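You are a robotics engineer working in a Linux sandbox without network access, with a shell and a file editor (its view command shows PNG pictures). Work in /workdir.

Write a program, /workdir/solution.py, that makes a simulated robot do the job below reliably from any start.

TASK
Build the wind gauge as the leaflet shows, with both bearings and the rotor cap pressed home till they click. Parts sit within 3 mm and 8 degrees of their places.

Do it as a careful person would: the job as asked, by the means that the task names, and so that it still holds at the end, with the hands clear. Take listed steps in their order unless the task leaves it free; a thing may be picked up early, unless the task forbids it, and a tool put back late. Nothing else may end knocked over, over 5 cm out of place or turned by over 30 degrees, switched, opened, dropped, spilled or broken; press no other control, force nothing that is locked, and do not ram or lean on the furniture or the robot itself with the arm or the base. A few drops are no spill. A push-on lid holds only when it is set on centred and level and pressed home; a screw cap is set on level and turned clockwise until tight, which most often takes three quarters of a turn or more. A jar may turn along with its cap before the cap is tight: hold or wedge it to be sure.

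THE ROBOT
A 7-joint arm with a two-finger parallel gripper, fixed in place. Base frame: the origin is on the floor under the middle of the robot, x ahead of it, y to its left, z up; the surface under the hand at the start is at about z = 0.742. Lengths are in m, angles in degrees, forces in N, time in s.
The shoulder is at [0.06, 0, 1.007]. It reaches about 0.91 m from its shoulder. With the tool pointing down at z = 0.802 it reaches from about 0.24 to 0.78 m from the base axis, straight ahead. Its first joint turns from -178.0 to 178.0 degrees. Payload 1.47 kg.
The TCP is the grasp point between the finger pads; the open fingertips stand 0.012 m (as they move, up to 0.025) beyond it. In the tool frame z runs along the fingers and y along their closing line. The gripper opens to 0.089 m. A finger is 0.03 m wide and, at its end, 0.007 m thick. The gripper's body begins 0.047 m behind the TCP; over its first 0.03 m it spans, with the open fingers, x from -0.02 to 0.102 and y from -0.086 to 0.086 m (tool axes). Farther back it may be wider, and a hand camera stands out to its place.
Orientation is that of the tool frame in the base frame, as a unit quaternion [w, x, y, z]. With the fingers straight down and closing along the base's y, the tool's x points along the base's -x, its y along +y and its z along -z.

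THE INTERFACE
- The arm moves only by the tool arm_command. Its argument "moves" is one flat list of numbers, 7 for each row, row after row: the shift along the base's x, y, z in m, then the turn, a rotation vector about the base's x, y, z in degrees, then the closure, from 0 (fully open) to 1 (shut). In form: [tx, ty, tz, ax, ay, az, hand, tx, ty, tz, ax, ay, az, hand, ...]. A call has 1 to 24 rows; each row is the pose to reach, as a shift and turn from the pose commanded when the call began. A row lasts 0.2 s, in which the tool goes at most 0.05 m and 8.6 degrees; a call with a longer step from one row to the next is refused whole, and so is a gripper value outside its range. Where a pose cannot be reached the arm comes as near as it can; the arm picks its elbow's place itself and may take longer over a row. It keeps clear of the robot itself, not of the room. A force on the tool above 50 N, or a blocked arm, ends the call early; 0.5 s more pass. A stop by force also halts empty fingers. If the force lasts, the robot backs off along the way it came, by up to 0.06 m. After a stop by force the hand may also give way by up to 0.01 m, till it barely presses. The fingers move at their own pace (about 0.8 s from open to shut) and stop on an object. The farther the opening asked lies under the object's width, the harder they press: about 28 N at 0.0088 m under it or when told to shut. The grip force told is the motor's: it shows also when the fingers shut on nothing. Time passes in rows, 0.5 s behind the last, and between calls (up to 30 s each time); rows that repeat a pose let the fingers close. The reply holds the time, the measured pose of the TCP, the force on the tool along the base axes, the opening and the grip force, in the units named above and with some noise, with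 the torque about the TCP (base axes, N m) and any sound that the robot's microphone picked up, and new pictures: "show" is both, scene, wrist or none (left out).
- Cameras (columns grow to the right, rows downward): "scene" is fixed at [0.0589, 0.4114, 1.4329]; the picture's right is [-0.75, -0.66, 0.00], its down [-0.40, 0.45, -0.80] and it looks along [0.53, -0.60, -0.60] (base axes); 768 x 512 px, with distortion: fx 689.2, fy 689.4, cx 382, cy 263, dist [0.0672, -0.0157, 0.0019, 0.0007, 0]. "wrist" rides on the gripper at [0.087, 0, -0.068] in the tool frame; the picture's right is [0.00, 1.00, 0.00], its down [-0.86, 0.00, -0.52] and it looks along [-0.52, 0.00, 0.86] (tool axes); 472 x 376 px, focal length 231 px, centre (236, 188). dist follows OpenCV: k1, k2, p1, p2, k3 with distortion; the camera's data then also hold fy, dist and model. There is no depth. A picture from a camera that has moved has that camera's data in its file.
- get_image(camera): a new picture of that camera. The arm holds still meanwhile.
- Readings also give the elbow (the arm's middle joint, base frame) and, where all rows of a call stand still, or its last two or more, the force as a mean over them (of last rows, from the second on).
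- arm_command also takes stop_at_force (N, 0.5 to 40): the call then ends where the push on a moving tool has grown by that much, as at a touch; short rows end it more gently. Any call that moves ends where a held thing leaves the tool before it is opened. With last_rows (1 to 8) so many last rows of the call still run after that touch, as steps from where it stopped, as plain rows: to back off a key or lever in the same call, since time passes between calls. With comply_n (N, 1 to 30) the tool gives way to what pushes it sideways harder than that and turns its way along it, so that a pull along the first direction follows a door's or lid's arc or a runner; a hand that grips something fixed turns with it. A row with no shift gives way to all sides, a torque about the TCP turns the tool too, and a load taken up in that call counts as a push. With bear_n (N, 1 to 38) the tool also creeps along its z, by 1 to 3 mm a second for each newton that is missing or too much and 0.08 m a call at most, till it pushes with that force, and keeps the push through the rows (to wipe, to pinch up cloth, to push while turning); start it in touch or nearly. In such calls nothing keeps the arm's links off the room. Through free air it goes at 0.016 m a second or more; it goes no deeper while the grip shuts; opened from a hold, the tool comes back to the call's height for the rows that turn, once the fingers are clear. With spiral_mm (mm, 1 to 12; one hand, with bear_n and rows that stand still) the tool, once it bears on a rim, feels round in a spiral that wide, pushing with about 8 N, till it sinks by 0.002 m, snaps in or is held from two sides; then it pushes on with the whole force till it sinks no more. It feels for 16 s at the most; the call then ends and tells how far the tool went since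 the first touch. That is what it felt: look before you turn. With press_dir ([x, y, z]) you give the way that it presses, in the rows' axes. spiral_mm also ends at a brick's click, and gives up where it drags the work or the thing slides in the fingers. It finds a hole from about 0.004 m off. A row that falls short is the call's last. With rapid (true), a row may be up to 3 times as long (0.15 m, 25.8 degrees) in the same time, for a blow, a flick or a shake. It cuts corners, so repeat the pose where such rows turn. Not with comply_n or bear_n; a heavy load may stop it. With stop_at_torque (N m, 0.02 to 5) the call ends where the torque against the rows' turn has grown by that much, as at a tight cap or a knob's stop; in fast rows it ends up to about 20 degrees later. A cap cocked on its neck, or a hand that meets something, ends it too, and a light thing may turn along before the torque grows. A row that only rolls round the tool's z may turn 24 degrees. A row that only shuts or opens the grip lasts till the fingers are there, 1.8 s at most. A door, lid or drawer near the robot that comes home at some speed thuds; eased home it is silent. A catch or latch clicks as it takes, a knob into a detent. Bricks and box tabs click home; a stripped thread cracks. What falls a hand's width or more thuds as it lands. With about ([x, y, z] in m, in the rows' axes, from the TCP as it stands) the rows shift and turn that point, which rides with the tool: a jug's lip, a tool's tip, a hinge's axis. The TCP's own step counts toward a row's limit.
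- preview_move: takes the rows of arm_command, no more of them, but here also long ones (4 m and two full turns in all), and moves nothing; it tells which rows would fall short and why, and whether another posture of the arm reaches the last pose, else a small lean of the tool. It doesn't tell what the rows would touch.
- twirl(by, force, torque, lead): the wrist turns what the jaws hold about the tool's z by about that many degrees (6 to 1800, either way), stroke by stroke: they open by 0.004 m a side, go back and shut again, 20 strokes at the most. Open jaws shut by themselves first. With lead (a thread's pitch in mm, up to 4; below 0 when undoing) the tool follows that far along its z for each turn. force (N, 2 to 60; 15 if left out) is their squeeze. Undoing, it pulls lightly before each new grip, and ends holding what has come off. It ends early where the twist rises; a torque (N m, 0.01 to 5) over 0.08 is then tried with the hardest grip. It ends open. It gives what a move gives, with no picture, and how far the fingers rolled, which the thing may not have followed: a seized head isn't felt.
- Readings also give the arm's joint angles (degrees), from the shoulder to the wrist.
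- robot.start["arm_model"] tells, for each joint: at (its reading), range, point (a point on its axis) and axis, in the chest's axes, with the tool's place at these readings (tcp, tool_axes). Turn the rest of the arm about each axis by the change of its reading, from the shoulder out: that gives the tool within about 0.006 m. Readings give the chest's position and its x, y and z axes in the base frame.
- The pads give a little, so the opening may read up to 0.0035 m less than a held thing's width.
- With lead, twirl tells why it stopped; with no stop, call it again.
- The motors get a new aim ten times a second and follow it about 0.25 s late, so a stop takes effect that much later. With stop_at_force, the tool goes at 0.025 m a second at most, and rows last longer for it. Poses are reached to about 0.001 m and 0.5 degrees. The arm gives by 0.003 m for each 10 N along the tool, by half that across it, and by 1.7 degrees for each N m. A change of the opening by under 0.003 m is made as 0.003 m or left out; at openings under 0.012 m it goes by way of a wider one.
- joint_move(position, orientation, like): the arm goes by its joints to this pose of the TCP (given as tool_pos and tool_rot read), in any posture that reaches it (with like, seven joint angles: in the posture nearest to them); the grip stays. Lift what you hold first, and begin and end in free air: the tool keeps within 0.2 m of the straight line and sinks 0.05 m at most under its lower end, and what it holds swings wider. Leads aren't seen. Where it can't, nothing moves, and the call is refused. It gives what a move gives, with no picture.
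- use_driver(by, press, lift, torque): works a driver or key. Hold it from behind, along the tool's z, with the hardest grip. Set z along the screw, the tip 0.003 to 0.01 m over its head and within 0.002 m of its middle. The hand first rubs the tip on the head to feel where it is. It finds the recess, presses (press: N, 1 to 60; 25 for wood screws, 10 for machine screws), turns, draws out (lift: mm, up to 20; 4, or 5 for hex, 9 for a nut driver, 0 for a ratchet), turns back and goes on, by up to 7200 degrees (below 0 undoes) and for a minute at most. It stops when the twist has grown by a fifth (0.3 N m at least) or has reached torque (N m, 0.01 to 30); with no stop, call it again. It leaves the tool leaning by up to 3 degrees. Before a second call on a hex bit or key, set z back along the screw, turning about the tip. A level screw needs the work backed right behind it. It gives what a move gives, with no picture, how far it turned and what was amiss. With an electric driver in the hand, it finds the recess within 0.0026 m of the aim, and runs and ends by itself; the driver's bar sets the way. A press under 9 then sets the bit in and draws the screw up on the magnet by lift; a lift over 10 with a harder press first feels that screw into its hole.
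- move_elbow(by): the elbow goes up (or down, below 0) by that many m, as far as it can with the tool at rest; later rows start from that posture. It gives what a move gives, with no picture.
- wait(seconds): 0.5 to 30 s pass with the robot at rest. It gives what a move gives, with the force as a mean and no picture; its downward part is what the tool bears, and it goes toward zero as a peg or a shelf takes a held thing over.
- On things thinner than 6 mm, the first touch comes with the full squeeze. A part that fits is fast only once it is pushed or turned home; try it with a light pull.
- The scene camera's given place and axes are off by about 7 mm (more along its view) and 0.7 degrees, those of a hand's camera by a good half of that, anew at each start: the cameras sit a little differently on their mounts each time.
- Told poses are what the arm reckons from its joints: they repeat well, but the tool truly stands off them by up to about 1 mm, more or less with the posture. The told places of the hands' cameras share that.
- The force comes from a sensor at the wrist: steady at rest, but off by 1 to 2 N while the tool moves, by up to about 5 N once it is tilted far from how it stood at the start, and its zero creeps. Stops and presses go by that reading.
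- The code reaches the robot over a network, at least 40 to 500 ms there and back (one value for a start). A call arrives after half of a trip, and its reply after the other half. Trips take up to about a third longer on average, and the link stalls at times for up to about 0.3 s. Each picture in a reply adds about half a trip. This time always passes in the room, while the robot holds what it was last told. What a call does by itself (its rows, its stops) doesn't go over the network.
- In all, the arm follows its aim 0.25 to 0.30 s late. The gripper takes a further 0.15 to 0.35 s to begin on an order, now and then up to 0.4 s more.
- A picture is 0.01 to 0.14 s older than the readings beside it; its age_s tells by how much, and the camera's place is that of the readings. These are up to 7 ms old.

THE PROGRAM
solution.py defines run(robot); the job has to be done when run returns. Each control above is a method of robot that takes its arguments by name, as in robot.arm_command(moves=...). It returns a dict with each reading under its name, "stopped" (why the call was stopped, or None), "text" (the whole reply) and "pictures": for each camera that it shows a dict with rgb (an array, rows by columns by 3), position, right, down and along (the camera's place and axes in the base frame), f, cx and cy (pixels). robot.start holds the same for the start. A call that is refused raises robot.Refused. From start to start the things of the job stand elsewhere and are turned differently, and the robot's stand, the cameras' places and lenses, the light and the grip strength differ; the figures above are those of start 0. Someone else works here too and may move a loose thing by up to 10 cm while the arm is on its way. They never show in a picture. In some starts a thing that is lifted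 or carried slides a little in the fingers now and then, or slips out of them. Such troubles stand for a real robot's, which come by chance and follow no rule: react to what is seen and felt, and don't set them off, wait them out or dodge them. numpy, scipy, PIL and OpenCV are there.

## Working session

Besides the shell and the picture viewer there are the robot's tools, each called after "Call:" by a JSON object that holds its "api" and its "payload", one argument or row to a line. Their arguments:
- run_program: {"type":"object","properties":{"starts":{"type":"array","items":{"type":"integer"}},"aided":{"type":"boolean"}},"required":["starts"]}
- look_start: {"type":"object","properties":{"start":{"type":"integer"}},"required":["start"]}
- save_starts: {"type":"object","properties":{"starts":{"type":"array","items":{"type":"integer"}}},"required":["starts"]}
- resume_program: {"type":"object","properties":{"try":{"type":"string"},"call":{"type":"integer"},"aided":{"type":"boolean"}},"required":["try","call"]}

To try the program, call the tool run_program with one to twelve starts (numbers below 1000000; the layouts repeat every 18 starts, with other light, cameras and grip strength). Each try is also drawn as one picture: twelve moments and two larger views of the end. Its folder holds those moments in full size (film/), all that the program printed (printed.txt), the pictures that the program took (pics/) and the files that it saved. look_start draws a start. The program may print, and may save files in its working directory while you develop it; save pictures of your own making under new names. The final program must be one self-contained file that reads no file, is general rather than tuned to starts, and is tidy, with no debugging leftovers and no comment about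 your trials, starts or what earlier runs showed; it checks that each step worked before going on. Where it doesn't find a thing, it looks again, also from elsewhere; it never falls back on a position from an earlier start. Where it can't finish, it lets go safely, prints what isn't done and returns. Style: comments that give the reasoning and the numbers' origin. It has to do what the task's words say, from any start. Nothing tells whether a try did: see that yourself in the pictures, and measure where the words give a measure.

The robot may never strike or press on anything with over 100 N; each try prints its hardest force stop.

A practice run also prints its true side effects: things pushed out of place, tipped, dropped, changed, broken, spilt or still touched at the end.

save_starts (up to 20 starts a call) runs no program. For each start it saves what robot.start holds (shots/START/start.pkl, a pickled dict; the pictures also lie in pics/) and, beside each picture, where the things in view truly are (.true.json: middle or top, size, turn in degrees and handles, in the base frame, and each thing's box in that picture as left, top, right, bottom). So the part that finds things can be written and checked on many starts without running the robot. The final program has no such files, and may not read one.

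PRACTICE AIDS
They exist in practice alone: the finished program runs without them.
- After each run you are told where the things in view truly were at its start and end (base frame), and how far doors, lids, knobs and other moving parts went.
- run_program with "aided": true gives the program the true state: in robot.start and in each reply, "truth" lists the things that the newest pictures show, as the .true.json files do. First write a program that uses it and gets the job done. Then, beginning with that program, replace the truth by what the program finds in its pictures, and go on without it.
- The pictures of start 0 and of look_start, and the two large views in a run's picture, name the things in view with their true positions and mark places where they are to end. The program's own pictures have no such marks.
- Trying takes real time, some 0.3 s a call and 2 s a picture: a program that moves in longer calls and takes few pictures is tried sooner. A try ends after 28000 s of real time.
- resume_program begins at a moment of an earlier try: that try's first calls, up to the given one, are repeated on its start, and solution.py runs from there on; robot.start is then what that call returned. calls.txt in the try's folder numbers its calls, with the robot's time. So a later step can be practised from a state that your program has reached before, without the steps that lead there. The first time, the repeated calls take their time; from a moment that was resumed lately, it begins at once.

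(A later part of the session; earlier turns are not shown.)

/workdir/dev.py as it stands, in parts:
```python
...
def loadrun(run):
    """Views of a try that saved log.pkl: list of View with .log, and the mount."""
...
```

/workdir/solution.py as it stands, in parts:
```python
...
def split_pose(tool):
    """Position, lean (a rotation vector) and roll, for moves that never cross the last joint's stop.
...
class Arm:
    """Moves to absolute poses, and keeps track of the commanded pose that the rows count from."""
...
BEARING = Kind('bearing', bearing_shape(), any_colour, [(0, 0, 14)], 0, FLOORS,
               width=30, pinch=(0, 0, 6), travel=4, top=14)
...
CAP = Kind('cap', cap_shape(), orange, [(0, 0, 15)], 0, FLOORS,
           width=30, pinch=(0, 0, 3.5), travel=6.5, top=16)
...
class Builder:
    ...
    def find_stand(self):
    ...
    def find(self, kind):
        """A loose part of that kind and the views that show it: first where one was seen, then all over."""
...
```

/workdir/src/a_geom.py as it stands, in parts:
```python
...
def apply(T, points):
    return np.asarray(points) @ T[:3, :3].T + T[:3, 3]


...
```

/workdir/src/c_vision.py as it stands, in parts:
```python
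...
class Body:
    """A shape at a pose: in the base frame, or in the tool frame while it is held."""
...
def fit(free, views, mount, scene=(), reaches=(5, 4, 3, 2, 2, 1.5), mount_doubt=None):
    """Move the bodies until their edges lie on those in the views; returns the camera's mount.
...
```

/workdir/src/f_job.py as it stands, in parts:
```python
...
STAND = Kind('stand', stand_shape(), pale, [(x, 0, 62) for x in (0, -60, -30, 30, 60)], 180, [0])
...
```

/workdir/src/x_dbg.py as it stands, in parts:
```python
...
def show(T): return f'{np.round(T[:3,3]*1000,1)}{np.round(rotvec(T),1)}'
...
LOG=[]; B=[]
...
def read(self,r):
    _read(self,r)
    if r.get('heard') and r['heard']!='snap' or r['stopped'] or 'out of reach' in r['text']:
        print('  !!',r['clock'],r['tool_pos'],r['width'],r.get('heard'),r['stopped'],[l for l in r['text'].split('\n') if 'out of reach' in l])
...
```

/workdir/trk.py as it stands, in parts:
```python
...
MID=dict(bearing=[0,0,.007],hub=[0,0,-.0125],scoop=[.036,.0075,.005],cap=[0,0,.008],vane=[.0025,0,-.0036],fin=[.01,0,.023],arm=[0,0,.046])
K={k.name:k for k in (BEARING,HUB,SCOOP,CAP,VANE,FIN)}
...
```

```bash
cd /workdir && python trk.py '015_*' hub vane fin scoop | grep -v '^runs' | sort -k2,2 -s | cut -c1-190
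```

```text
 578 fin [ 0.  -0.1 -0. ] err [ 0.5  0.1 -0.7] [0.81] | [0.  0.3 0.2] [ 0.3 -0.   0.1] 0.83 err [ 0.6  0.2 -0.9] tilt 1 1.1 yaw -0.2
 516 fin [ 0.2  0.6 -0. ] err [ 0.4 -0.4 -1.3] [0.78] | [ 0.1 -0.2  0.8] [ 0.2 -0.7 -0. ] 0.77 err [ 0.   0.7 -2.4] tilt 1 1.6 yaw 0.4
 666 fin [-0.2  0.3 -0. ] err [-0.3  0.7 -1.5] [0.67] | [ 0.  -0.3  8.8] [ 0.5 -0.2  0.7] 0.66 err [ -0.4   0.7 -10. ] tilt 1 1.3 yaw -0.5
 630 fin [-0.2 -0.3  0. ] err [-0.6  0.5 -1.8] [0.99] | [-0.  -0.  -0.7] [-0.4  0.1 -0.4] 1.0 err [-0.1 -0.1  2. ] tilt 1 1.0 yaw -0.2
 533 fin [ 0.1  0.2 -0. ] err [ 1.   1.1 -0.4] [0.98] | [-0.  -0.   0.4] [-0.2  0.1  0.2] 0.99 err [ 0.4  0.7 -0.9] tilt 2 2.2 yaw 0.9
 512 fin [ 0.2 -0.1 -0. ] err [-1.1 -1.2 -1.4] [0.96] | [ 0.1  0.  -1.8] [ 0.  -0.5 -0.3] 0.95 err [-0.9 -2.   0. ] tilt 1 1.5 yaw -0.3
 550 fin [-0.3 -0.  -0. ] err [ 0.5  0.5 -1.7] [0.93] |  621 fin [-0.2 -0.2 -0. ] err [ 0.1  0.4 -2. ] [1.0] |  692 fin [ 0.  -0.1 -0. ] err [ 0.1  0.4 -1.7] [0.74] |  763 fin [ 0.1 -0.2 -0.
 236 hub [-0.2  0.  -0. ] err [ 0.3  0.4 -0.1] [0.56] | [-0.  -0.1  0.1] [-0.1 -0.3 -0. ] 0.63 err [ 0.4  0.8 -0.9] tilt 0 0.2 yaw -0.4
 219 hub [-0.4  0.3 -0. ] err [ 0.5 -1.3 -1. ] [0.44] | [-0.  -0.4  0.3] [-0.2 -0.3  0.4] 0.65 err [-0.3 -1.2 -1. ] tilt 0 0.3 yaw 0.3
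 196 hub [0.3 0.  0. ] err [ 0.6 -0.5  0.7] [0.73] | [-0.1  0.1  1. ] [0.3 0.3 0.4] 0.83 err [ 0.5 -0.1  1.3] tilt 1 0.4 yaw -0.1
 180 hub [-0.  -0.2 -0. ] err [-0.6 -0.4 -0.8] [0.61] | [-0.   0.   0.4] [ 0.1 -0.  -0.4] 0.63 err [-0.7 -0.2 -0.7] tilt 0 0.8 yaw 0.1
 309 hub [-0.1 -0.3 -0. ] err [-0.3 -0.4 -0.4] [0.66] | [-0.1 -0.2  3.8] [-0.6 -2.   5.1] 0.71 err [-0.3 -0.6 -1.3] tilt 2 2.4 yaw -0.7
 303 hub [-0.3 -0.  -0. ] err [-0.2 -0.1 -0.1] [0.45] | [-0.1 -0.1  1.8] [-0.7 -0.6  1.3] 0.64 err [-1.3 -0.5 -0.8] tilt 0 1.0 yaw -0.2
 202 hub [-0.1  0.1  0. ] err [0.4 0.4 0.6] [0.68] | [-0.1  0.  -0.4] [ 0.1  0.2 -0.2] 0.76 err [0.7 0.3 0.6] tilt 0 0.4 yaw 0.8
 198 hub [-0.1  0.1 -0. ] err [ 0.4 -2.1 -0.4] [0.53] | [-0.1  0.1  0. ] [ 1.2  1.2 -5.4] 0.69 err [-0.3 -1.7 -0.1] tilt 1 0.7 yaw -0.2
 207 hub [-0.3  0.2 -0. ] err [ 0.4  0.5 -0.6] [0.7] | [-0.   0.1  0.3] [ 0.2 -0.  -0.3] 0.77 err [ 0.5  0.4 -1.1] tilt 0 0.5 yaw 0.2
 292 scoop [ 0.1  0.1 -0.1] err [-0.2  1.3 -0.5] [0.49] | [-0.  -0.  -0.7] [-0.1  0.6 -0.3] 0.59 err [0.3 1.4 0.3] tilt 0 0.5 yaw 0.1
 343 scoop [-0.1  0.5 -0. ] err [ 0.1  1.6 -0.5] [0.44] | [-0.  -0.7 -1. ] [0.  0.4 0.3] 0.49 err [ 0.8 -0.4  0.2] tilt 2 2.1 yaw 0.1
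 391 scoop [ 0.2  0.3 -0. ] err [ 0.3  1.3 -0.8] [0.42] | [-0.  -0.2 -1.4] [ 0.2  0.6 -0.2] 0.49 err [-1.2 -0.2  0.9] tilt 2 1.4 yaw -0.2
 277 scoop [0.1 0.3 0.1] err [ 0.1  0.3 -0.9] [0.52] | [-0.  -0.1 -0.9] [0.2 0.3 0.2] 0.66 err [ 0.3  0.5 -0.1] tilt 0 0.5 yaw -0.6
 330 scoop [ 0.3 -0.2 -0. ] err [ 0.6 -0.8 -1.1] [0.55] | [-0.1  0.3 -1.5] [ 0.3  0.1 -0.6] 0.61 err [ 1.1 -1.4  0.9] tilt 1 1.8 yaw -0.6
 386 scoop [ 0.6  0.  -0.1] err [ 1.   0.7 -0.5] [0.57] | [-0.   0.2 -1.9] [ 0.   0.5 -0.1] 0.64 err [ 1.1 -1.7  1.5] tilt 2 1.7 yaw -0.3
 517 scoop [ 0.   0.1 -0. ] err [ 0.9 -0.9  0.4] [0.28] | [-0.   0.4 -2.1] [0.4 0.5 0.5] 0.67 err [ 0.3 -1.   1. ] tilt 4 4.5 yaw 0.1
 645 scoop [-0.1 -0.1 -0.1] err [ 0.7 -1.2 -1.1] [0.53] | [-0.   0.1 -1.5] [ 0.2  0.1 -0.1] 0.61 err [ 0.4 -1.2  0.9] tilt 1 1.4 yaw 0.1
 260 scoop [-0.2 -0.  -0.1] err [ 0.9 -0.9 -0. ] [0.63] | [0.  0.4 0.3] [ 0.1 -0.2 -0.1] 0.86 err [-0.1 -1.1 -0.4] tilt 1 0.5 yaw 0.1
 317 scoop [ 0.1  0.1 -0. ] err [0.  0.2 0.3] [0.51] | [ 0.   0.2 -0. ] [-0.1  1.3 -0.3] 0.7 err [ 1.3 -0.6  2.1] tilt 2 1.8 yaw 0.2
 367 scoop [ 0.3 -0.1 -0. ] err [0.4 1.1 0.2] [0.52] | [-0.   0.2 -0. ] [-0.1  1.1  0.1] 0.68 err [-0.4 -0.9  1.1] tilt 3 2.4 yaw 0.2
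 243 scoop [0.1 0.2 0. ] err [-0.1  0.7 -1. ] [0.69] | [-0.  -0.5 -0.7] [-0.1  0.8 -0. ] 0.75 err [-0.1  1.  -0.3] tilt 0 0.9 yaw 0.7
 296 scoop [ 0.3 -0.  -0. ] err [-0.6  0.5 -1.3] [0.5] | [-0.  -0.1 -0.7] [-0.4  0.1 -0.1] 0.57 err [ 0.9 -0.7 -0.2] tilt 2 1.6 yaw 0.6
 350 scoop [ 0.2 -0.3 -0.1] err [-0.6  1.3 -0.9] [0.5] | [-0.  0. -1.] [-0.1  1.  -0.2] 0.53 err [-1.4 -1.   0.2] tilt 3 1.9 yaw 0.0
 395 scoop [-0.3 -0.3 -0. ] err [ 0.4  0.1 -0.7] [0.61] | [-0.   0.3 -0.7] [-0.2  1.  -0. ] 0.64 err [-0.2  0.6 -0.5] tilt 0 0.9 yaw -0.2
 445 scoop [ 0.3 -0.3 -0.1] err [-0.3  0.5 -0.9] [0.63] | [-0.   0.1 -1.2] [ 0.   0.4 -0.2] 0.64 err [ 0.6 -0.8  0.4] tilt 2 1.5 yaw -0.0
 499 scoop [ 0.1  0.4 -0. ] err [ 0.7  0.5 -0.8] [0.61] | [-0.  -0.2 -0.7] [-0.3  0.2  0. ] 0.69 err [-0.4 -0.2 -0.5] tilt 2 2.1 yaw -0.2
 359 scoop [ 0.3 -0.1 -0.1] err [ 0.2  0.4 -0.7] [0.62] | [-0.   0.3 -1.3] [ 0.   0.4 -0.1] 0.79 err [-0.   0.4 -0.2] tilt 0 0.4 yaw 0.1
 411 scoop [ 0.1  0.1 -0. ] err [ 0.   0.5 -0.4] [0.44] | [-0.   0.2 -0.8] [ 0.4  0.3 -0.1] 0.58 err [ 0.6 -1.6  0.2] tilt 2 1.9 yaw -0.3
 461 scoop [-0.2 -0.2 -0.1] err [-0.6 -0.1 -0.6] [0.56] | [-0.   0.1 -0.9] [ 0.3  0.3 -0.5] 0.55 err [-0.4 -0.8  1.8] tilt 0 2.4 yaw 0.2
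 263 scoop [-0.  -0.1 -0.1] err [-0.2  1.1  0.7] [0.44] | [ 0.   0.  -0.9] [1.1 0.9 0.5] 0.59 err [-0.   1.3  1.1] tilt 3 1.3 yaw -0.7
 310 scoop [ 0.2  0.2 -0. ] err [0.5 1.  0.5] [0.59] | [ 0.  -0.6 -1. ] [0.1 1.3 0.2] 0.66 err [ 2.  -0.6  1.2] tilt 2 1.1 yaw 0.1
 360 scoop [ 0.1 -0.1  0.1] err [0.4 1.9 0.8] [0.6] | [ 0.  -0.  -1.6] [0.1 1.5 0.2] 0.69 err [-1.7 -0.9  2.1] tilt 2 1.4 yaw -0.0
 254 scoop [ 0.2  0.3 -0.1] err [ 0.4 -1.   0.4] [0.47] | [ 0. -0. -1.] [ 0.   1.1 -0.1] 0.55 err [-0.6 -0.4  1.5] tilt 1 0.7 yaw -0.2
 306 scoop [ 0.2 -0.1 -0. ] err [ 0.  -0.4 -0.5] [0.47] | [-0.   0.4 -0.9] [ 0.   0.9 -0.3] 0.56 err [ 1.3 -2.6  0.9] tilt 3 2.5 yaw -0.4
 352 scoop [ 0.  -0.1 -0. ] err [-0.1 -0.4 -0.6] [0.45] | [-0.  -0.3 -0.5] [ 0.1  0.6 -0.1] 0.62 err [-1.3 -2.   0.3] tilt 2 1.7 yaw -0.3
 266 scoop [-0.2 -0.4 -0. ] err [-0.2  1.  -1.3] [0.61] | [-0.   0.4 -0.6] [-0.5  0.7  0. ] 0.68 err [ 0.6  0.6 -0.4] tilt 0 1.1 yaw -0.0
 318 scoop [ 0.2  0.1 -0.1] err [-0.2  0.9 -1.1] [0.64] | [ 0.   0.  -0.9] [0.1 1.  0.3] 0.67 err [ 0.5  0.2 -0.1] tilt 2 1.1 yaw 0.4
 376 scoop [ 0.  -0.2 -0. ] err [ 0.3  1.  -1.3] [0.57] | [-0.   0.2 -1.6] [-0.2  1.   0.1] 0.72 err [-0.4 -0.4 -0.1] tilt 3 2.0 yaw 0.4
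 521 vane [ 0.6 -0.2  0. ] err [ 0.8  0.3 -0.9] [0.8] | [ 0.3 -0.3  0.7] [-0.1  1.1  0.1] 0.86 err [ 0.6  0.1 -1.7] tilt 1 1.1 yaw 0.2
 461 vane [ 0.1 -0.2  0. ] err [ 0.3 -0.1 -2.4] [0.83] | [-0.2 -0.2  0.2] [ 0.  -0.1 -0. ] 0.88 err [ 0.8 -0.8 -2.5] tilt 2 0.6 yaw 0.1
 611 vane [0.1 0.  0. ] err [ 0.5 -0.  -1.5] [0.62] | [-0.2 -0.2 -0.4] [-0.1 -1.  -0. ] 0.75 err [ 0.3  0.1 -1.4] tilt 1 0.5 yaw -0.5
 572 vane [ 0.1 -0.3  0. ] err [ 0.3 -0.1 -1.8] [0.56] | [0.5 0.2 0.2] [ 0.   1.2 -0. ] 0.69 err [-0.5 -0.1 -2. ] tilt 2 0.6 yaw -0.1
 479 vane [ 0.1 -0.  -0. ] err [-0.3 -0.6 -0.1] [0.64] | [-0.1 -0.3  0.2] [0.1 0.  0. ] 0.67 err [ 0.7 -1.1 -0.4] tilt 1 0.3 yaw -0.0
 462 vane [-0.1  0.   0. ] err [-1.7 -1.3 -0.8] [0.79] | [-0.6 -0.1  3. ] [-0.4 -1.1  2. ] 0.89 err [ 0.2 -2.  -0.2] tilt 2 0.7 yaw -0.5
 492 vane [ 0.1 -0.2 -0. ] err [-0.3  0.1 -1.2] [0.91] | [-0.1  0.1  1.2] [0.1 0.  0.2] 1.0 err [-0.1 -0.2 -2.5] tilt 0 0.2 yaw 0.0
```

```bash
cd /workdir && for s in 3 25 149 17; do echo "# $s"; grep -E '^==|^  in |FAILED|press' runs/015_start$s/printed.txt | sed -E 's/ +/ /g' | cut -c1-330; done
```

```text
# 3
== rotor bearing 65.8
 in . . . . . [ 0.2 -0.2 1. ]F[-0.2 0.1 2.2] [ 0.4 -0.2 0.9]F[-0.5 0.2 4.2]
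 press [-1. -0. 20.] ['snap'] [ 0.6 0.5 -3. ]
== vane bearing 157.3
 in . . . . . [ 0.4 -0. 0.8]F[-0.2 0.1 2.4] [ 0.5 -0. 0.8]F[-0.5 0.4 4.3]
 press [-1. 0. 29.] ['snap'] [ 0. -0.2 -3.2]
== hub 246.8
 in . . . . . . . . . . . . [ 0.4 -0.3 -0.9]F[-1.2 0.1 3.8]
== first scoop 324.8
 in . . . . . . . [ 0.4 -0.2 0.3]F[-0.6 -0.4 3.4]
== second scoop 404.2
 in . . . . . . . [0.4 0.4 0. ]F[-0.5 0.7 1.8] [ 0.4 0.4 -0.1]F[-1.8 0.9 4.2]
== third scoop 472.8
 in . . . . . . . . [ 0.7 -0. -0.6]F[-0.2 0.6 3.2]
== cap 544.7
 in . . . . . . [-0.3 -0.4 -0.2]F[-0. 0. 2.3] [-0.1 -0.4 -0.2]F[-0.2 0.1 3.9]
 press [-1. 0. 21.] ['snap'] [-0.8 0.3 -4.4]
== vane 638.4
 in . . . . . . . . . . [0.5 0.4 1.5]F[-1.2 0.7 4. ] [0.4 0.5 1.4]F[ 0.5 -0.9 3.4]
== fin 721.5
 in . . . . . . . . . [-0.1 -0. -2.6]F[ 0. -0.3 1.7] [-0.2 -0.1 -3. ]F[-0.2 -0.3 3.5]
# 25
== rotor bearing 72.3
 in . . . . . . [-0.2 0.2 0.5]F[-0.1 0.1 2.4] [0. 0.2 0.5]F[-0.5 -0. 4.4]
 press [-2. -0. 27.] ['snap'] [-0.6 0.5 -3.3]
== vane bearing 160.4
 in . . . . . . [ 0.3 -0.2 0.6]F[-0. 0. 2.6] [ 0.5 -0.2 0.6]F[-1.1 0.2 5.7]
 press [ 0. 0. 28.] ['snap'] [-1.2 0.5 -3.6]
== hub 248.8
 in . . . . [ 0.5 0.3 23.5]F[-0.8 -0.2 2.3] . . . . . . . . [ 0. 0.2 -1. ]F[-0.3 -0.2 2.6] [ 0. 0.2 -1. ]F[-1.5 -0.4 5.7]
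== first scoop 331.5
 in . . . . [-0.4 -0.1 8.7]F[-0. -0.8 0.9] . . . [ 0. -0.4 -0.3]F[-0.2 -0.5 1.9] [ 0.1 -0.5 -0.4]F[-0.6 -0.8 3.9]
== second scoop 406.9
 in . . . . . . . [0.3 0.1 0.7]F[-0.6 0.1 1.5] [0.2 0.5 0.5]F[-1.5 0.4 3.6]
== third scoop 474.8
 in . . . . [-0.8 -0.2 9.5]F[0.3 0.3 1.2] . . . [0.4 0.3 0.1]F[0.4 0.3 1.5] [0.5 0. 0. ]F[0. 0.3 3.5]
== cap 548.8
 in . . . [1.1 0. 5.3]F[-0.6 -0. 1. ] . . . [ 0.4 -0.1 0. ]F[-0.7 -0.1 2.2] [ 0.5 0. -0.1]F[-1.4 -0.3 4.9]
 press [-1. -1. 19.] ['snap'] [-1.1 0.4 -3.7]
== vane 639.4
 in . . . . [ 0.1 -0.1 22.8]F[ 0.2 -0.4 1.1] . . [-0.2 -0.2 12.7]F[ 0.6 -1.2 -0.3] . . . . . [ 0.4 -0.4 -1.3]F[-0.5 0.1 2.8] [ 0.4 -0.5 -1.3]F[-1.2 0.2 4.9]
== fin 723.9
 in . . . . . . . . [-0.4 -0.7 -1. ]F[-0.3 -0.9 2.6] [-0.7 -0.9 -1.3]F[-0.1 -1.5 3.2]
# 149
== rotor bearing 55.5
 in . . . [ 0.5 -0.1 2.9]F[2. 1.1 1.2] [ 0.6 -0.2 1. ]F[0.8 0.3 1.6] [ 0.7 -0.2 1. ]F[-0.1 -0. 2.7] [ 0.9 -0.1 1. ]F[-0.4 -0.1 4.3]
 press [-1. -1. 24.] ['snap'] [-0.6 -0.5 -1.5]
== vane bearing 139.8
 in . . . . . [ 0.2 -0.3 0.7]F[-0.4 0.1 2.2] [ 0.3 -0.3 0.7]F[-0.8 0.2 4. ]
 press [-0. 0. 19.] ['snap'] [ 0.6 0.1 -2.2]
== hub 219.0
 in . . . . . . . . . . . . [ 0.1 -0.5 -0.8]F[-0.3 0.1 2.4] [ 0.1 -0.5 -0.8]F[-2.1 -0.1 5.9]
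== first scoop 292.8
 in . . . . . . [ 0.6 -0.6 1. ]F[ 0.4 -0.2 1.6] [ 0.8 -0.7 0.9]F[ 0.3 -0.6 3.6]
== second scoop 377.9
 in . . [ 0.7 0.3 10.9]F[-0.3 0.5 1.3] [ 0.8 0.8 10.9]F[-1.3 0.8 3.6] [ 0.8 0.8 10.9]F[-1.2 0.9 3.4] [ 0.8 0.8 10.8]F[-1.2 0.9 3.4] [-0.1 0.5 8.8]F[-0.4 0.4 1.6] . . . [-0.3 1.3 -0.3]F[-0.9 0.6 2.7] [-0.3 1.3 -0.3]F[-1.6 0.5 4.6]
== third scoop 451.8
 in . . . . . . . [0.2 0.1 0.5]F[0.5 0.9 1.7] [0.3 0.1 0.5]F[-0.1 0.7 3.6]
== cap 522.1
 in . . . . . [-0.3 -0.1 1.3]F[0.9 0.5 1.9] [0.4 0.1 0.9]F[-0. 0.4 4.4]
 press [-0. -0. 19.] ['snap'] [ 0.2 -0.8 -3.6]
== vane 606.4
 in . . . . [ 0.7 -1. 18. ]F[ 2.5 -1.6 0.4] [ 0.8 -0.8 14. ]F[ 1.1 -0.8 -0.1] . . . . . [ 1.1 -0.6 -1.6]F[-0.6 0.3 1.7] [ 1. -0.5 -1.7]F[-1.5 0.4 3.8]
== fin 686.5
 in . . [-0.1 -0.9 8.8]F[ 0.2 -0.8 1.2] [-0.2 -1.7 8.1]F[ 0.1 -1.3 2.6] [-0.3 -2. 7.8]F[-0. -2.4 4.1] . . [-0.1 -1.5 -0.1]F[ 0.3 -0.7 1. ] [-0.2 -1.7 -0.3]F[ 0.4 -1. 2.1] [-0.3 -1.9 -0.3]F[ 0.4 -1.2 3.3]
# 17
== rotor bearing 75.4
 in . . . . [0.3 0.4 0.7]F[ 1.9 -0.2 0.5] [0.4 0.4 0.6]F[-0. 0. 2.4] [0.7 0.3 0.6]F[-0.5 0.1 4.1]
 press [-1. 0. 26.] ['snap'] [-0.8 0.2 -2.3]
== vane bearing 160.1
 FAILED . [-0.3 -0.7 5. ]F[0.2 0.1 1.5] [-0.3 -0.4 4.8]F[ 1.6 -0.6 2.9] [0.1 0. 2.6]F[0.6 0.1 2.6] [ 0.1 -0.2 2.6]F[-0.4 0.4 4.2] [ 0.2 -0.3 2.6]F[-0.2 0.2 4.1] [ 0.2 -0.3 2.6]F[-0.1 0.2 4.1] [ 0.2 -0.3 2.6]F[-0.2 0.2 4.1]
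 FAILED . . [ 0.5 -0.3 4.4]F[ 0.8 -0.4 2.5] [ 0.9 -0.3 1.9]F[ 1.8 -0.9 0.5] [ 1. -0.3 1.7]F[0.2 0.1 1.7] [ 1.1 -0.4 1.7]F[-0.3 0.4 3.5] [ 1.2 -0.4 1.7]F[-0.1 0.3 3.4] [ 1.2 -0.4 1.7]F[-0. 0.3 3.4] [ 1.2 -0.4 1.7]F[-0. 0.2 3.4] [ 1.2 -0.4 1.7]F[0. 0.2 3.4] [ 1.2 -0.4 1.7]F[0. 0.3 3.4]
 FAILED . . [0.3 0.2 4.9]F[ 1.2 -1.6 1.8] [ 0.7 -0.2 2.2]F[ 1.2 -1.4 1. ] [ 0.7 -0.5 2.2]F[1.4 0.2 1.9] [ 1. -0.9 2. ]F[-0.4 0.8 4.6] [ 1. -0.9 2. ]F[-0.5 0.8 4.9] [ 1. -0.9 2. ]F[-0.5 0.8 4.9] [ 0.8 -0.6 2.1]F[ 1.4 -0.3 3.5] [ 0.8 -0.6 2.1]F[ 1.3 -0.3 3.6] [ 0.9 -0.8 2. ]F[-0.1 0.5 3.9]
 FAILED . . . [ 0.8 -0.1 2.4]F[ 0.3 -0.4 1.7] [ 0.8 -0.2 2.3]F[-0.1 -0.1 3.9] [ 0.8 -0.3 2.3]F[-0.1 -0.1 4. ] [ 0.8 -0.3 2.3]F[-0.1 -0.1 4. ] [ 0.8 -0.3 2.3]F[-0.1 -0.1 4. ] [ 0.8 -0.3 2.3]F[-0.1 -0.1 4. ] [ 0.8 -0.3 2.3]F[-0.1 -0.1 4. ]
 in . . . . [ 0.3 -0.2 2. ]F[-0.1 0.2 2.6] [ 0.3 -0.2 1.4]F[-0.8 0.5 4.7]
 press [-1. 1. 19.] ['snap'] [ 0.2 -0.4 -2.5]
== hub 372.0
 in . . . [ 0. 0.5 22.2]F[-0.7 0. 1.1] . . . . . . . [-0.4 0.5 -0.1]F[-0.6 -0.1 2.2] [-0.4 0.5 -0.1]F[-1.3 0.1 4.3]
== first scoop 452.4
 in . . . . [0.3 0. 8.6]F[-0.1 -0.4 1.4] . . . [ 0.6 -0.4 -0.5]F[-0.1 -0.1 1.8] [ 0.5 -0.4 -0.5]F[-0.4 -0.6 4.7]
== second scoop 533.4
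 in . . . . . . . . [-0.3 0.6 -0. ]F[-0.8 0.6 3.4]
== third scoop 602.0
 in . . . . . . . . [-0.3 -0.3 -0.5]F[0.4 0.2 1.7] [-0.2 -0.3 -0.6]F[0.3 0.3 3.8]
== cap 674.0
 in . . . . . . [ 0.1 0.2 -0.1]F[0.1 0.1 1.3] [ 0.4 0.2 -0.1]F[-0.5 0.2 3.5]
 press [-2. 0. 24.] ['snap'] [-1.3 -1. -3.9]
== vane 762.9
 in . . . . [ 0.1 -0.3 22.6]F[ 0.7 -0.4 1.3] [ 0.5 -0.5 22. ]F[ 1.3 -0.9 3.2] [ 0.4 -0.7 20.2]F[ 1.7 -1.2 2.2] [ 0.7 -0.9 18.3]F[ 1.4 -1. -0.2] . . . . . . . [ 1. -0.7 -1.7]F[-0.6 0.6 2.3] [ 1. -0.7 -1.7]F[-1. 0.7 4.4]
== fin 851.6
 in . . . . . . [-0.1 -0.7 0.7]F[-0. -0.3 1.8] [-0. -0.8 0.5]F[-0.2 -0.5 3.6]
```

```bash
cd /workdir && sed -n 1,60p runs/015_start16/calls.txt | cut -c1-200; cat kin.py; grep -m1 'out of reach' runs/015_start16/printed.txt
```

```text
1 1.2 s arm_command
2 5.1 s joint_move
3 6.0 s arm_command
4 6.8 s arm_command
5 9.4 s arm_command
6 10.3 s arm_command
7 12.7 s arm_command
8 13.6 s arm_command
9 38.4 s arm_command
10 40.0 s arm_command
11 43.2 s arm_command
12 44.1 s arm_command
13 45.0 s arm_command
14 46.0 s arm_command
15 48.7 s arm_command
16 49.5 s arm_command
17 50.4 s arm_command
18 51.6 s arm_command
19 56.6 s arm_command
20 57.5 s arm_command
21 58.4 s arm_command
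22 59.4 s arm_command
23 62.3 s arm_command
24 63.2 s arm_command
25 64.0 s arm_command
26 65.0 s arm_command
27 67.7 s arm_command
28 68.6 s arm_command
29 69.5 s arm_command
30 70.4 s arm_command
31 76.3 s arm_command
32 77.2 s arm_command
33 85.8 s arm_command
34 86.6 s arm_command
35 88.2 s arm_command
36 89.1 s arm_command
37 91.1 s arm_command
38 92.0 s arm_command
39 93.5 s arm_command
40 94.4 s arm_command
41 96.4 s arm_command
42 97.3 s arm_command
43 99.0 s arm_command
44 99.8 s arm_command
45 103.1 s arm_command
46 104.7 s arm_command
47 105.6 s arm_command
48 106.6 s arm_command
49 107.9 s arm_command
50 109.8 s arm_command
51 110.7 s arm_command
52 112.3 s arm_command
53 113.2 s arm_command
54 116.6 s arm_command
55 118.3 s arm_command
56 119.2 s arm_command
57 120.2 s arm_command
58 121.4 s arm_command
59 123.4 s arm_command
60 124.3 s arm_command
class Kin:
    def __init__(s,start):
        m=start['arm_model']; c=np.array(start['chest position']); A=np.array(start['chest axes']).T
        s.at=np.array(m['at']); s.range=np.array(m['range'])
        s.pt=np.array(m['point'])@A.T+c; s.ax=np.array(m['axis'])@A.T
        s.ax/=np.linalg.norm(s.ax,axis=1)[:,None]
        s.tcp=A@m['tcp']+c; s.R=Rot.from_matrix(A@np.array(m['tool_axes']).T).as_matrix()
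    def fk(s,q):
        R=np.eye(3); t=np.zeros(3); P=[];X=[]
        Rs=Rot.from_rotvec(s.ax*np.radians(q-s.at)[:,None]).as_matrix()
        for i in range(7):
            P.append(R@s.pt[i]+t); X.append(R@s.ax[i])
            t=t+R@(s.pt[i]-Rs[i]@s.pt[i]); R=R@Rs[i]
        return R@s.tcp+t,R@s.R,np.array(P),np.array(X)
    def ik(s,p,R,q0,it=80,minj4=12):
        q=np.array(q0,float); lo=s.range[:,0].copy(); hi=s.range[:,1].copy(); lo[3]=minj4
        for _ in range(it):
            pp,RR,P,X=s.fk(q)
            e=np.r_[p-pp,0.3*Rot.from_matrix(R@RR.T).as_rotvec()]
            if np.linalg.norm(e)<1e-4: break
            J=np.vstack([np.cross(X,pp-P).T,0.3*X.T])
            dq=J.T@np.linalg.solve(J@J.T+1e-4*np.eye(6),e)
            dq*=min(1,0.3/np.abs(dq).max())
            q=np.clip(q+np.degrees(dq),lo,hi)
        return q,np.linalg.norm(e)
  !! 103.1 [0.5988, -0.1473, 0.9354] 0.0887 None None ['out of reach, approached as far as the arm can: row 5 (row 5: joint 6 at its end (1 is at the shoulder); short by 0.01 m and 2.0 degrees)']
```

```bash
cd /workdir && cat src/[a-f]_*.py src/x_dbg.py > solution.py && cat >> solution.py <<'E'

def run(robot):
    b=Builder(robot); B.append(b)
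    _l=Arm.look
    def lk(self):
        v=_l(self); print(LOG[-1]['tag'][:30],np.round(split_pose(self.tool),2),np.round(self.reply['joint angles'])); return v
    Arm.look=lk
    try:
        b.find_stand(); b.find(BEARING); b.find(CAP)
    except Trouble as e: print(e)
E
```

```text
(no output)
```

Call:
{"api": "run_program", "payload": {
  "starts": [16],
  "aided": true
}}

```text
start 16: the program ran to its end; ended at 106 s after 48 calls; force stops 0; side effects: none; picture: runs/016_start16/film.png
truly, at the start (base frame, m): wind gauge arm middle [0.661, 0.148, 0.792], turned -81.0 degrees; rotor hub middle [0.626, 0.517, 0.785], turned -81.0 degrees; wind scoop middle [0.673, 0.433, 0.771], turned -81.0 degrees; wind scoop middle [0.599, 0.421, 0.771], turned -81.0 degrees; wind scoop middle [0.525, 0.409, 0.771], turned -81.0 degrees; wind vane middle [0.758, -0.146, 0.778], turned -76.0 degrees; tail fin middle [0.682, -0.148, 0.785], turned -76.0 degrees; sealed bearing middle [0.609, -0.145, 0.757], turned -76.0 degrees; sealed bearing middle [0.627, -0.218, 0.757], turned -76.0 degrees; rotor cap middle [0.527, 0.501, 0.758], turned -81.0 degrees; vane parts tray middle [0.691, -0.166, 0.763], turned -76.0 degrees
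truly, at the end (base frame, m): wind gauge arm middle [0.661, 0.148, 0.792], turned -81.0 degrees; rotor hub middle [0.626, 0.517, 0.785], turned -81.0 degrees; wind scoop middle [0.673, 0.433, 0.771], turned -81.0 degrees; wind scoop middle [0.599, 0.421, 0.771], turned -81.0 degrees; wind scoop middle [0.525, 0.409, 0.771], turned -81.0 degrees; wind vane middle [0.758, -0.146, 0.778], turned -76.0 degrees; tail fin middle [0.682, -0.148, 0.785], turned -76.0 degrees; rotor cap middle [0.527, 0.501, 0.758], turned -81.0 degrees; rotor parts tray middle [0.588, 0.44, 0.763], turned -81.0 degrees; washing basket middle [0.843, 0.517, 0.791], turned -81.0 degrees; teal t-shirt middle [0.85, 0.528, 0.785], its own corners (two of the hem, then the upper outer ends) [[0.77, 0.52, 0.752], [0.842, 0.55, 0.751], [0.882, 0.434, 0.751], [0.779, 0.591, 0.753]], the middle of its top edge [0.949, 0.491, 0.751], 17% lying open
lk<look_at<survey<find_stand<r [  0.58   0.24   1.06  11.71 -25.28  24.75] [ 14.  -1.  11. 113.   0.  40.   0.]
lk<look_at<survey<find_stand<r [  0.63  -0.08   1.06  -4.21 -28.02  -8.16] [ -2.  -1.  -6. 113.  -1.  40.   0.]
lk<look_at<survey<find_stand<r [  0.5   -0.37   1.06 -18.09 -21.49 -40.16] [-18.  -1. -22. 113.  -0.  40.   0.]
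stand [0.96, 0.47, 0.45, 0.92, 0.37, 0.42, 0.2]
lk<look_at<calibrate<find_stan [  0.64   0.15   0.99   6.03 -24.5   14.  ] [  8.   7.   6. 115.  -2.  33.   2.]
lk<look_at<calibrate<find_stan [  0.65   0.24   0.92   0.32   0.03 101.2 ] [  9.  36.  18.  77. -11.  70. -73.]
lk<look_at<calibrate<find_stan [  0.62   0.24   0.92  -1.29  -9.45 171.37] [  -0.   26.   30.   96.  -22.   55. -134.]
lk<look_at<calibrate<find_stan [ 0.68  0.07  0.92 -0.34 -0.13  6.77] [ 6. 32.  1. 80. -1. 68.  1.]
lk<look_at<calibrate<find_stan [  0.67   0.08   0.92  -9.61  -2.72 -73.35] [ 22.  30. -14.  86.  -3.  64.  84.]
lk<look_at<calibrate<find_stan [   0.66    0.09    0.92    3.06   -3.54 -141.32] [ 25.  26. -22.  93.  14.  60. 140.]
lk<look_at<calibrate<find_stan [  0.58   0.13   0.95  12.3  -48.83  13.97] [  56.    3.  -38.  123.  158.   -5. -154.]
mount [ 3.8 -0.6 -3. ][-0.2  0.1 -0.2] stand [660.1 148.2 745.6][ -0.    0.  -80.7] [0.9, 0.82, 0.66, 0.79, 0.76, 0.69, 0.82]
  T tilt 0 err [-0.9  0.2 -0.4] 0.3
  places [0.65, 0.62, 0.6, 0.5]
lk<look_at<look_twice<find<run [  0.5    0.27   0.94  16.5  -26.55  31.83] [  -8.   17.   52.  108.  148.  -34. -151.]
lk<look_at<look_twice<find<run [  0.56   0.14   0.94   8.34 -30.02  15.64] [ -26.   18.   54.  108.  147.  -34. -150.]
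  found [0.22, 0.19, 0.19]lk<look_at<look_twice<find<run [  0.54   0.13   0.94   8.09 -30.05  15.15] [ -31.   14.   57.  112.  151.  -32. -153.]
lk<look_at<look_twice<find<run [  0.56  -0.02   0.94  -1.01 -30.94  -2.02] [ -53.   16.   62.  112.  147.  -33. -149.]
  found [0.24, 0.13]lk<look_at<look_twice<find<run [  0.5   -0.04   0.94  -3.26 -31.08  -5.59] [ -98.    7.  100.  123.  160.  -29. -159.]
lk<look_at<look_twice<find<run [  0.47  -0.18   0.94 -13.09 -28.26 -24.32] [-113.   14.  102.  125.  141.  -32. -141.]
  found [0.63, 0.63]  places [0.95, 0.31, 0.3, 0.21]
lk<look_at<look_twice<find<run [  0.39   0.46   0.94  25.25 -18.04  54.62] [  10.   36.   68.   99.  122.  -46. -134.]
lk<look_at<look_twice<find<run [  0.5    0.36   0.94  19.73 -24.1   39.43] [  -4.   34.   66.   99.  125.  -44. -136.]
  found [0.86]
```

```bash
cd /workdir && cat > t.py <<'E'
exec(open('trk.py').read().split("if __name__")[0])
for d in sorted(glob.glob('runs/015_*')):
    vs,m=loadrun(d)
    cv=[v for v in vs if 'calibrate' in v.log['tag']][:7]
    st=[v for v in vs if 'stand' in v.log['built']][0].log['built']['stand']
    t=[t for t in cv[0].log['truth'] if t['name'].endswith('arm')][0]
    out=[]
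    for sel in (cv,cv[:6]):
        s=Body(STAND.shape,st.copy())
        mm=fit([(s,(10,10,10,0,0,5))],sel,np.eye(4),reaches=(14, 14, 12, 10, 8, 8, 6, 6, 4, 4, 3, 3, 2, 2, 2, 1.5, 1.5),mount_doubt=(5,5,5,.6,.6,.6))
        out.append(show(mm)+str(((apply(s.pose,MID['arm'])-t['centre'])*1000).round(1)))
    print(d[9:],*out)
E
python t.py
```

```text
start103 [ 2.11 -5.11  5.13] [-0.18 -0.31 -0.23][-0.5 -0.2 -0. ] [ 2.14 -4.89  4.75] [-0.17 -0.32 -0.23][-0.5 -0.2  0.4]
start110 [ 3.52  1.8  -2.31] [-0.55 -0.19  0.1 ][ 0.3  0.3 -0. ] [ 3.66  1.65 -2.15] [-0.57 -0.24  0.11][ 0.3  0.2 -0.2]
start14 [ 4.09  0.52 -1.51] [ 0.25 -0.18  0.1 ][-0.1  0.  -0.4] [ 4.15  0.79 -1.97] [ 0.26 -0.2   0.1 ][-0.2 -0.   0.1]
start144 [ 2.6   1.96 -2.75] [ 0.15 -0.27  0.17][-0.5 -1.2  0.2] [ 2.56  1.89 -2.76] [ 0.13 -0.25  0.16][-0.5 -1.2  0.2]
start148 [-0.03 -3.21  0.84] [-0.04 -0.03 -0.22][ 0.  -0.1  0.3] [-0.09 -3.08  0.59] [-0.03 -0.01 -0.23][ 0.  -0.1  0.5]
start149 [-0.26  1.32  7.3 ] [0.13 0.54 0.25][-0.2 -0.1 -1. ] [-0.22  1.    7.58] [0.07 0.53 0.25][-0.2 -0.1 -1.2]
start155 [ 1.32 -1.42 -7.16] [-0.35  0.13  0.05][-0.7 -0.4 -0.5] [ 1.47 -2.15 -6.4 ] [-0.45  0.08  0.09][-0.7 -0.4 -1.2]
start16 [ 3.62 -0.55 -3.04] [-0.2   0.16 -0.18][-0.9  0.1 -0.4] [ 3.78 -0.85 -2.74] [-0.25  0.11 -0.17][-0.9  0.1 -0.6]
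start17 [ 2.93  0.69 -1.92] [-0.56  0.11  0.17][-0.2 -0.6 -0.4] [ 2.97  0.51 -1.8 ] [-0.59  0.1   0.17][-0.2 -0.6 -0.5]
start25 [-0.91  1.94 -2.39] [-0.18 -0.49  0.26][0.9 0.3 0.6] [-0.91  2.26 -2.93] [-0.18 -0.49  0.25][0.8 0.2 1.2]
start3 [ 3.31 -0.94  0.64] [-0.31  0.01 -0.06][-1.1 -2.5  0.1] [ 3.28 -0.99  0.62] [-0.32  0.01 -0.06][-1.1 -2.6  0.1]
start9 [-0.02  2.2  -4.93] [-0.34 -0.01  0.06][ 0.3  0.1 -0.9] [-0.05  2.14 -4.91] [-0.35  0.    0.06][ 0.3  0.1 -0.9]
```

```bash
cd /workdir && cat > t.py <<'E'
exec(open('trk.py').read().split("if __name__")[0])
R={}
for d in sorted(glob.glob('runs/015_*')):
    vs,m=loadrun(d)
    for i,v in enumerate(vs):
        l=v.log
        if l.get('what')!='grip': continue
        kind=K[l['kind']]; pose=v.tool@l['held']; four=vs[i-4:i]
        ts=[t for t in four[-1].log['truth'] if t['name'].endswith(l['kind'])]
        c=apply(pose,MID[kind.name]); t=min(ts,key=lambda t:np.linalg.norm(c-t['centre']))
        out=[(c-t['centre'])[2]*1000]
        for sel in (four[:2],four[2:],four):
            p=Body(kind.shape,pose.copy())
            fit([(p,(2,2,3,0.5,0.5,2 if kind.period else 0))],sel,m)
            out.append((apply(p.pose,MID[kind.name])-t['centre'])[2]*1000)
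        R.setdefault(kind.name,[]).append(out)
        if kind.name in('bearing','cap'): print(d[9:],kind.name,np.round(out,1))
for k,r in R.items(): print(k,np.mean(r,0).round(1),np.std(r,0).round(1))
E
python t.py
```

```text
start103 bearing [-0.1 -0.2  0.1 -0.2]
start103 bearing [0.2 0.3 0.4 0.3]
start110 bearing [-0.2 -0.6  0.2  0. ]
start110 bearing [-0.2 -0.8  0.2 -0.1]
start14 bearing [-2.4 -1.1 -0.3 -0.5]
start14 bearing [-2.4 -1.5  0.1 -0.4]
start14 bearing [-2.7 -1.6  0.2 -0.3]
start14 cap [-0.5 -0.6 -0.8 -0.6]
start144 bearing [ 0.5 -0.1  1.4  1.1]
start144 bearing [-0.3 -1.4 -0.2  0. ]
start148 bearing [ 0.  -0.6  0.5  0.2]
start148 bearing [ 0.1 -0.4  0.3  0.1]
start148 cap [0.3 0.7 0.  0.3]
start149 bearing [-0.9 -1.4 -0.5 -1.1]
start149 bearing [-1.1 -1.9 -0.8 -1. ]
start149 cap [-1.1 -1.1 -1.5 -1. ]
start155 bearing [-0.5 -1.2  0.3 -0.2]
start155 bearing [-0.6 -1.7  0.2 -0.2]
start155 bearing [-0.5 -1.  -0.  -0.6]
start155 cap [-0.8 -1.1 -1.1 -0.6]
start17 bearing [-0.5 -1.3 -0.1 -0.3]
start17 bearing [-0.3 -0.8 -0.1 -0.3]
start17 cap [-0.7 -1.2 -0.9 -0.8]
start25 bearing [0.4 0.1 0.1 0.2]
start25 bearing [0.5 0.6 0.5 0.5]
start25 cap [0.4 0.7 0.1 0.4]
start3 bearing [0.1 0.3 0.1 0.2]
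start3 bearing [0.3 0.4 0.  0.2]
start3 cap [ 0.1  0.3 -0.2 -0. ]
start9 bearing [-1.1 -1.7 -0.7 -0.9]
start9 bearing [-0.7 -1.  -0.7 -0.8]
start9 cap [-1.2 -1.3 -1.6 -1. ]
bearing [-0.5 -0.8  0.  -0.2] [0.9 0.7 0.5 0.5]
hub [-0.2 -0.2 -0.2 -0.1] [0.6 0.6 0.6 0.6]
scoop [-0.3 -0.6  0.3 -0.5] [0.7 0.8 0.9 0.7]
cap [-0.5 -0.5 -0.8 -0.4] [0.6 0.8 0.6 0.5]
vane [-1.2 -1.2 -0.9 -0.9] [0.5 0.7 0.8 0.6]
fin [-1.4 -1.8 -0.8 -1.1] [0.5 0.7 1.  0.8]
```

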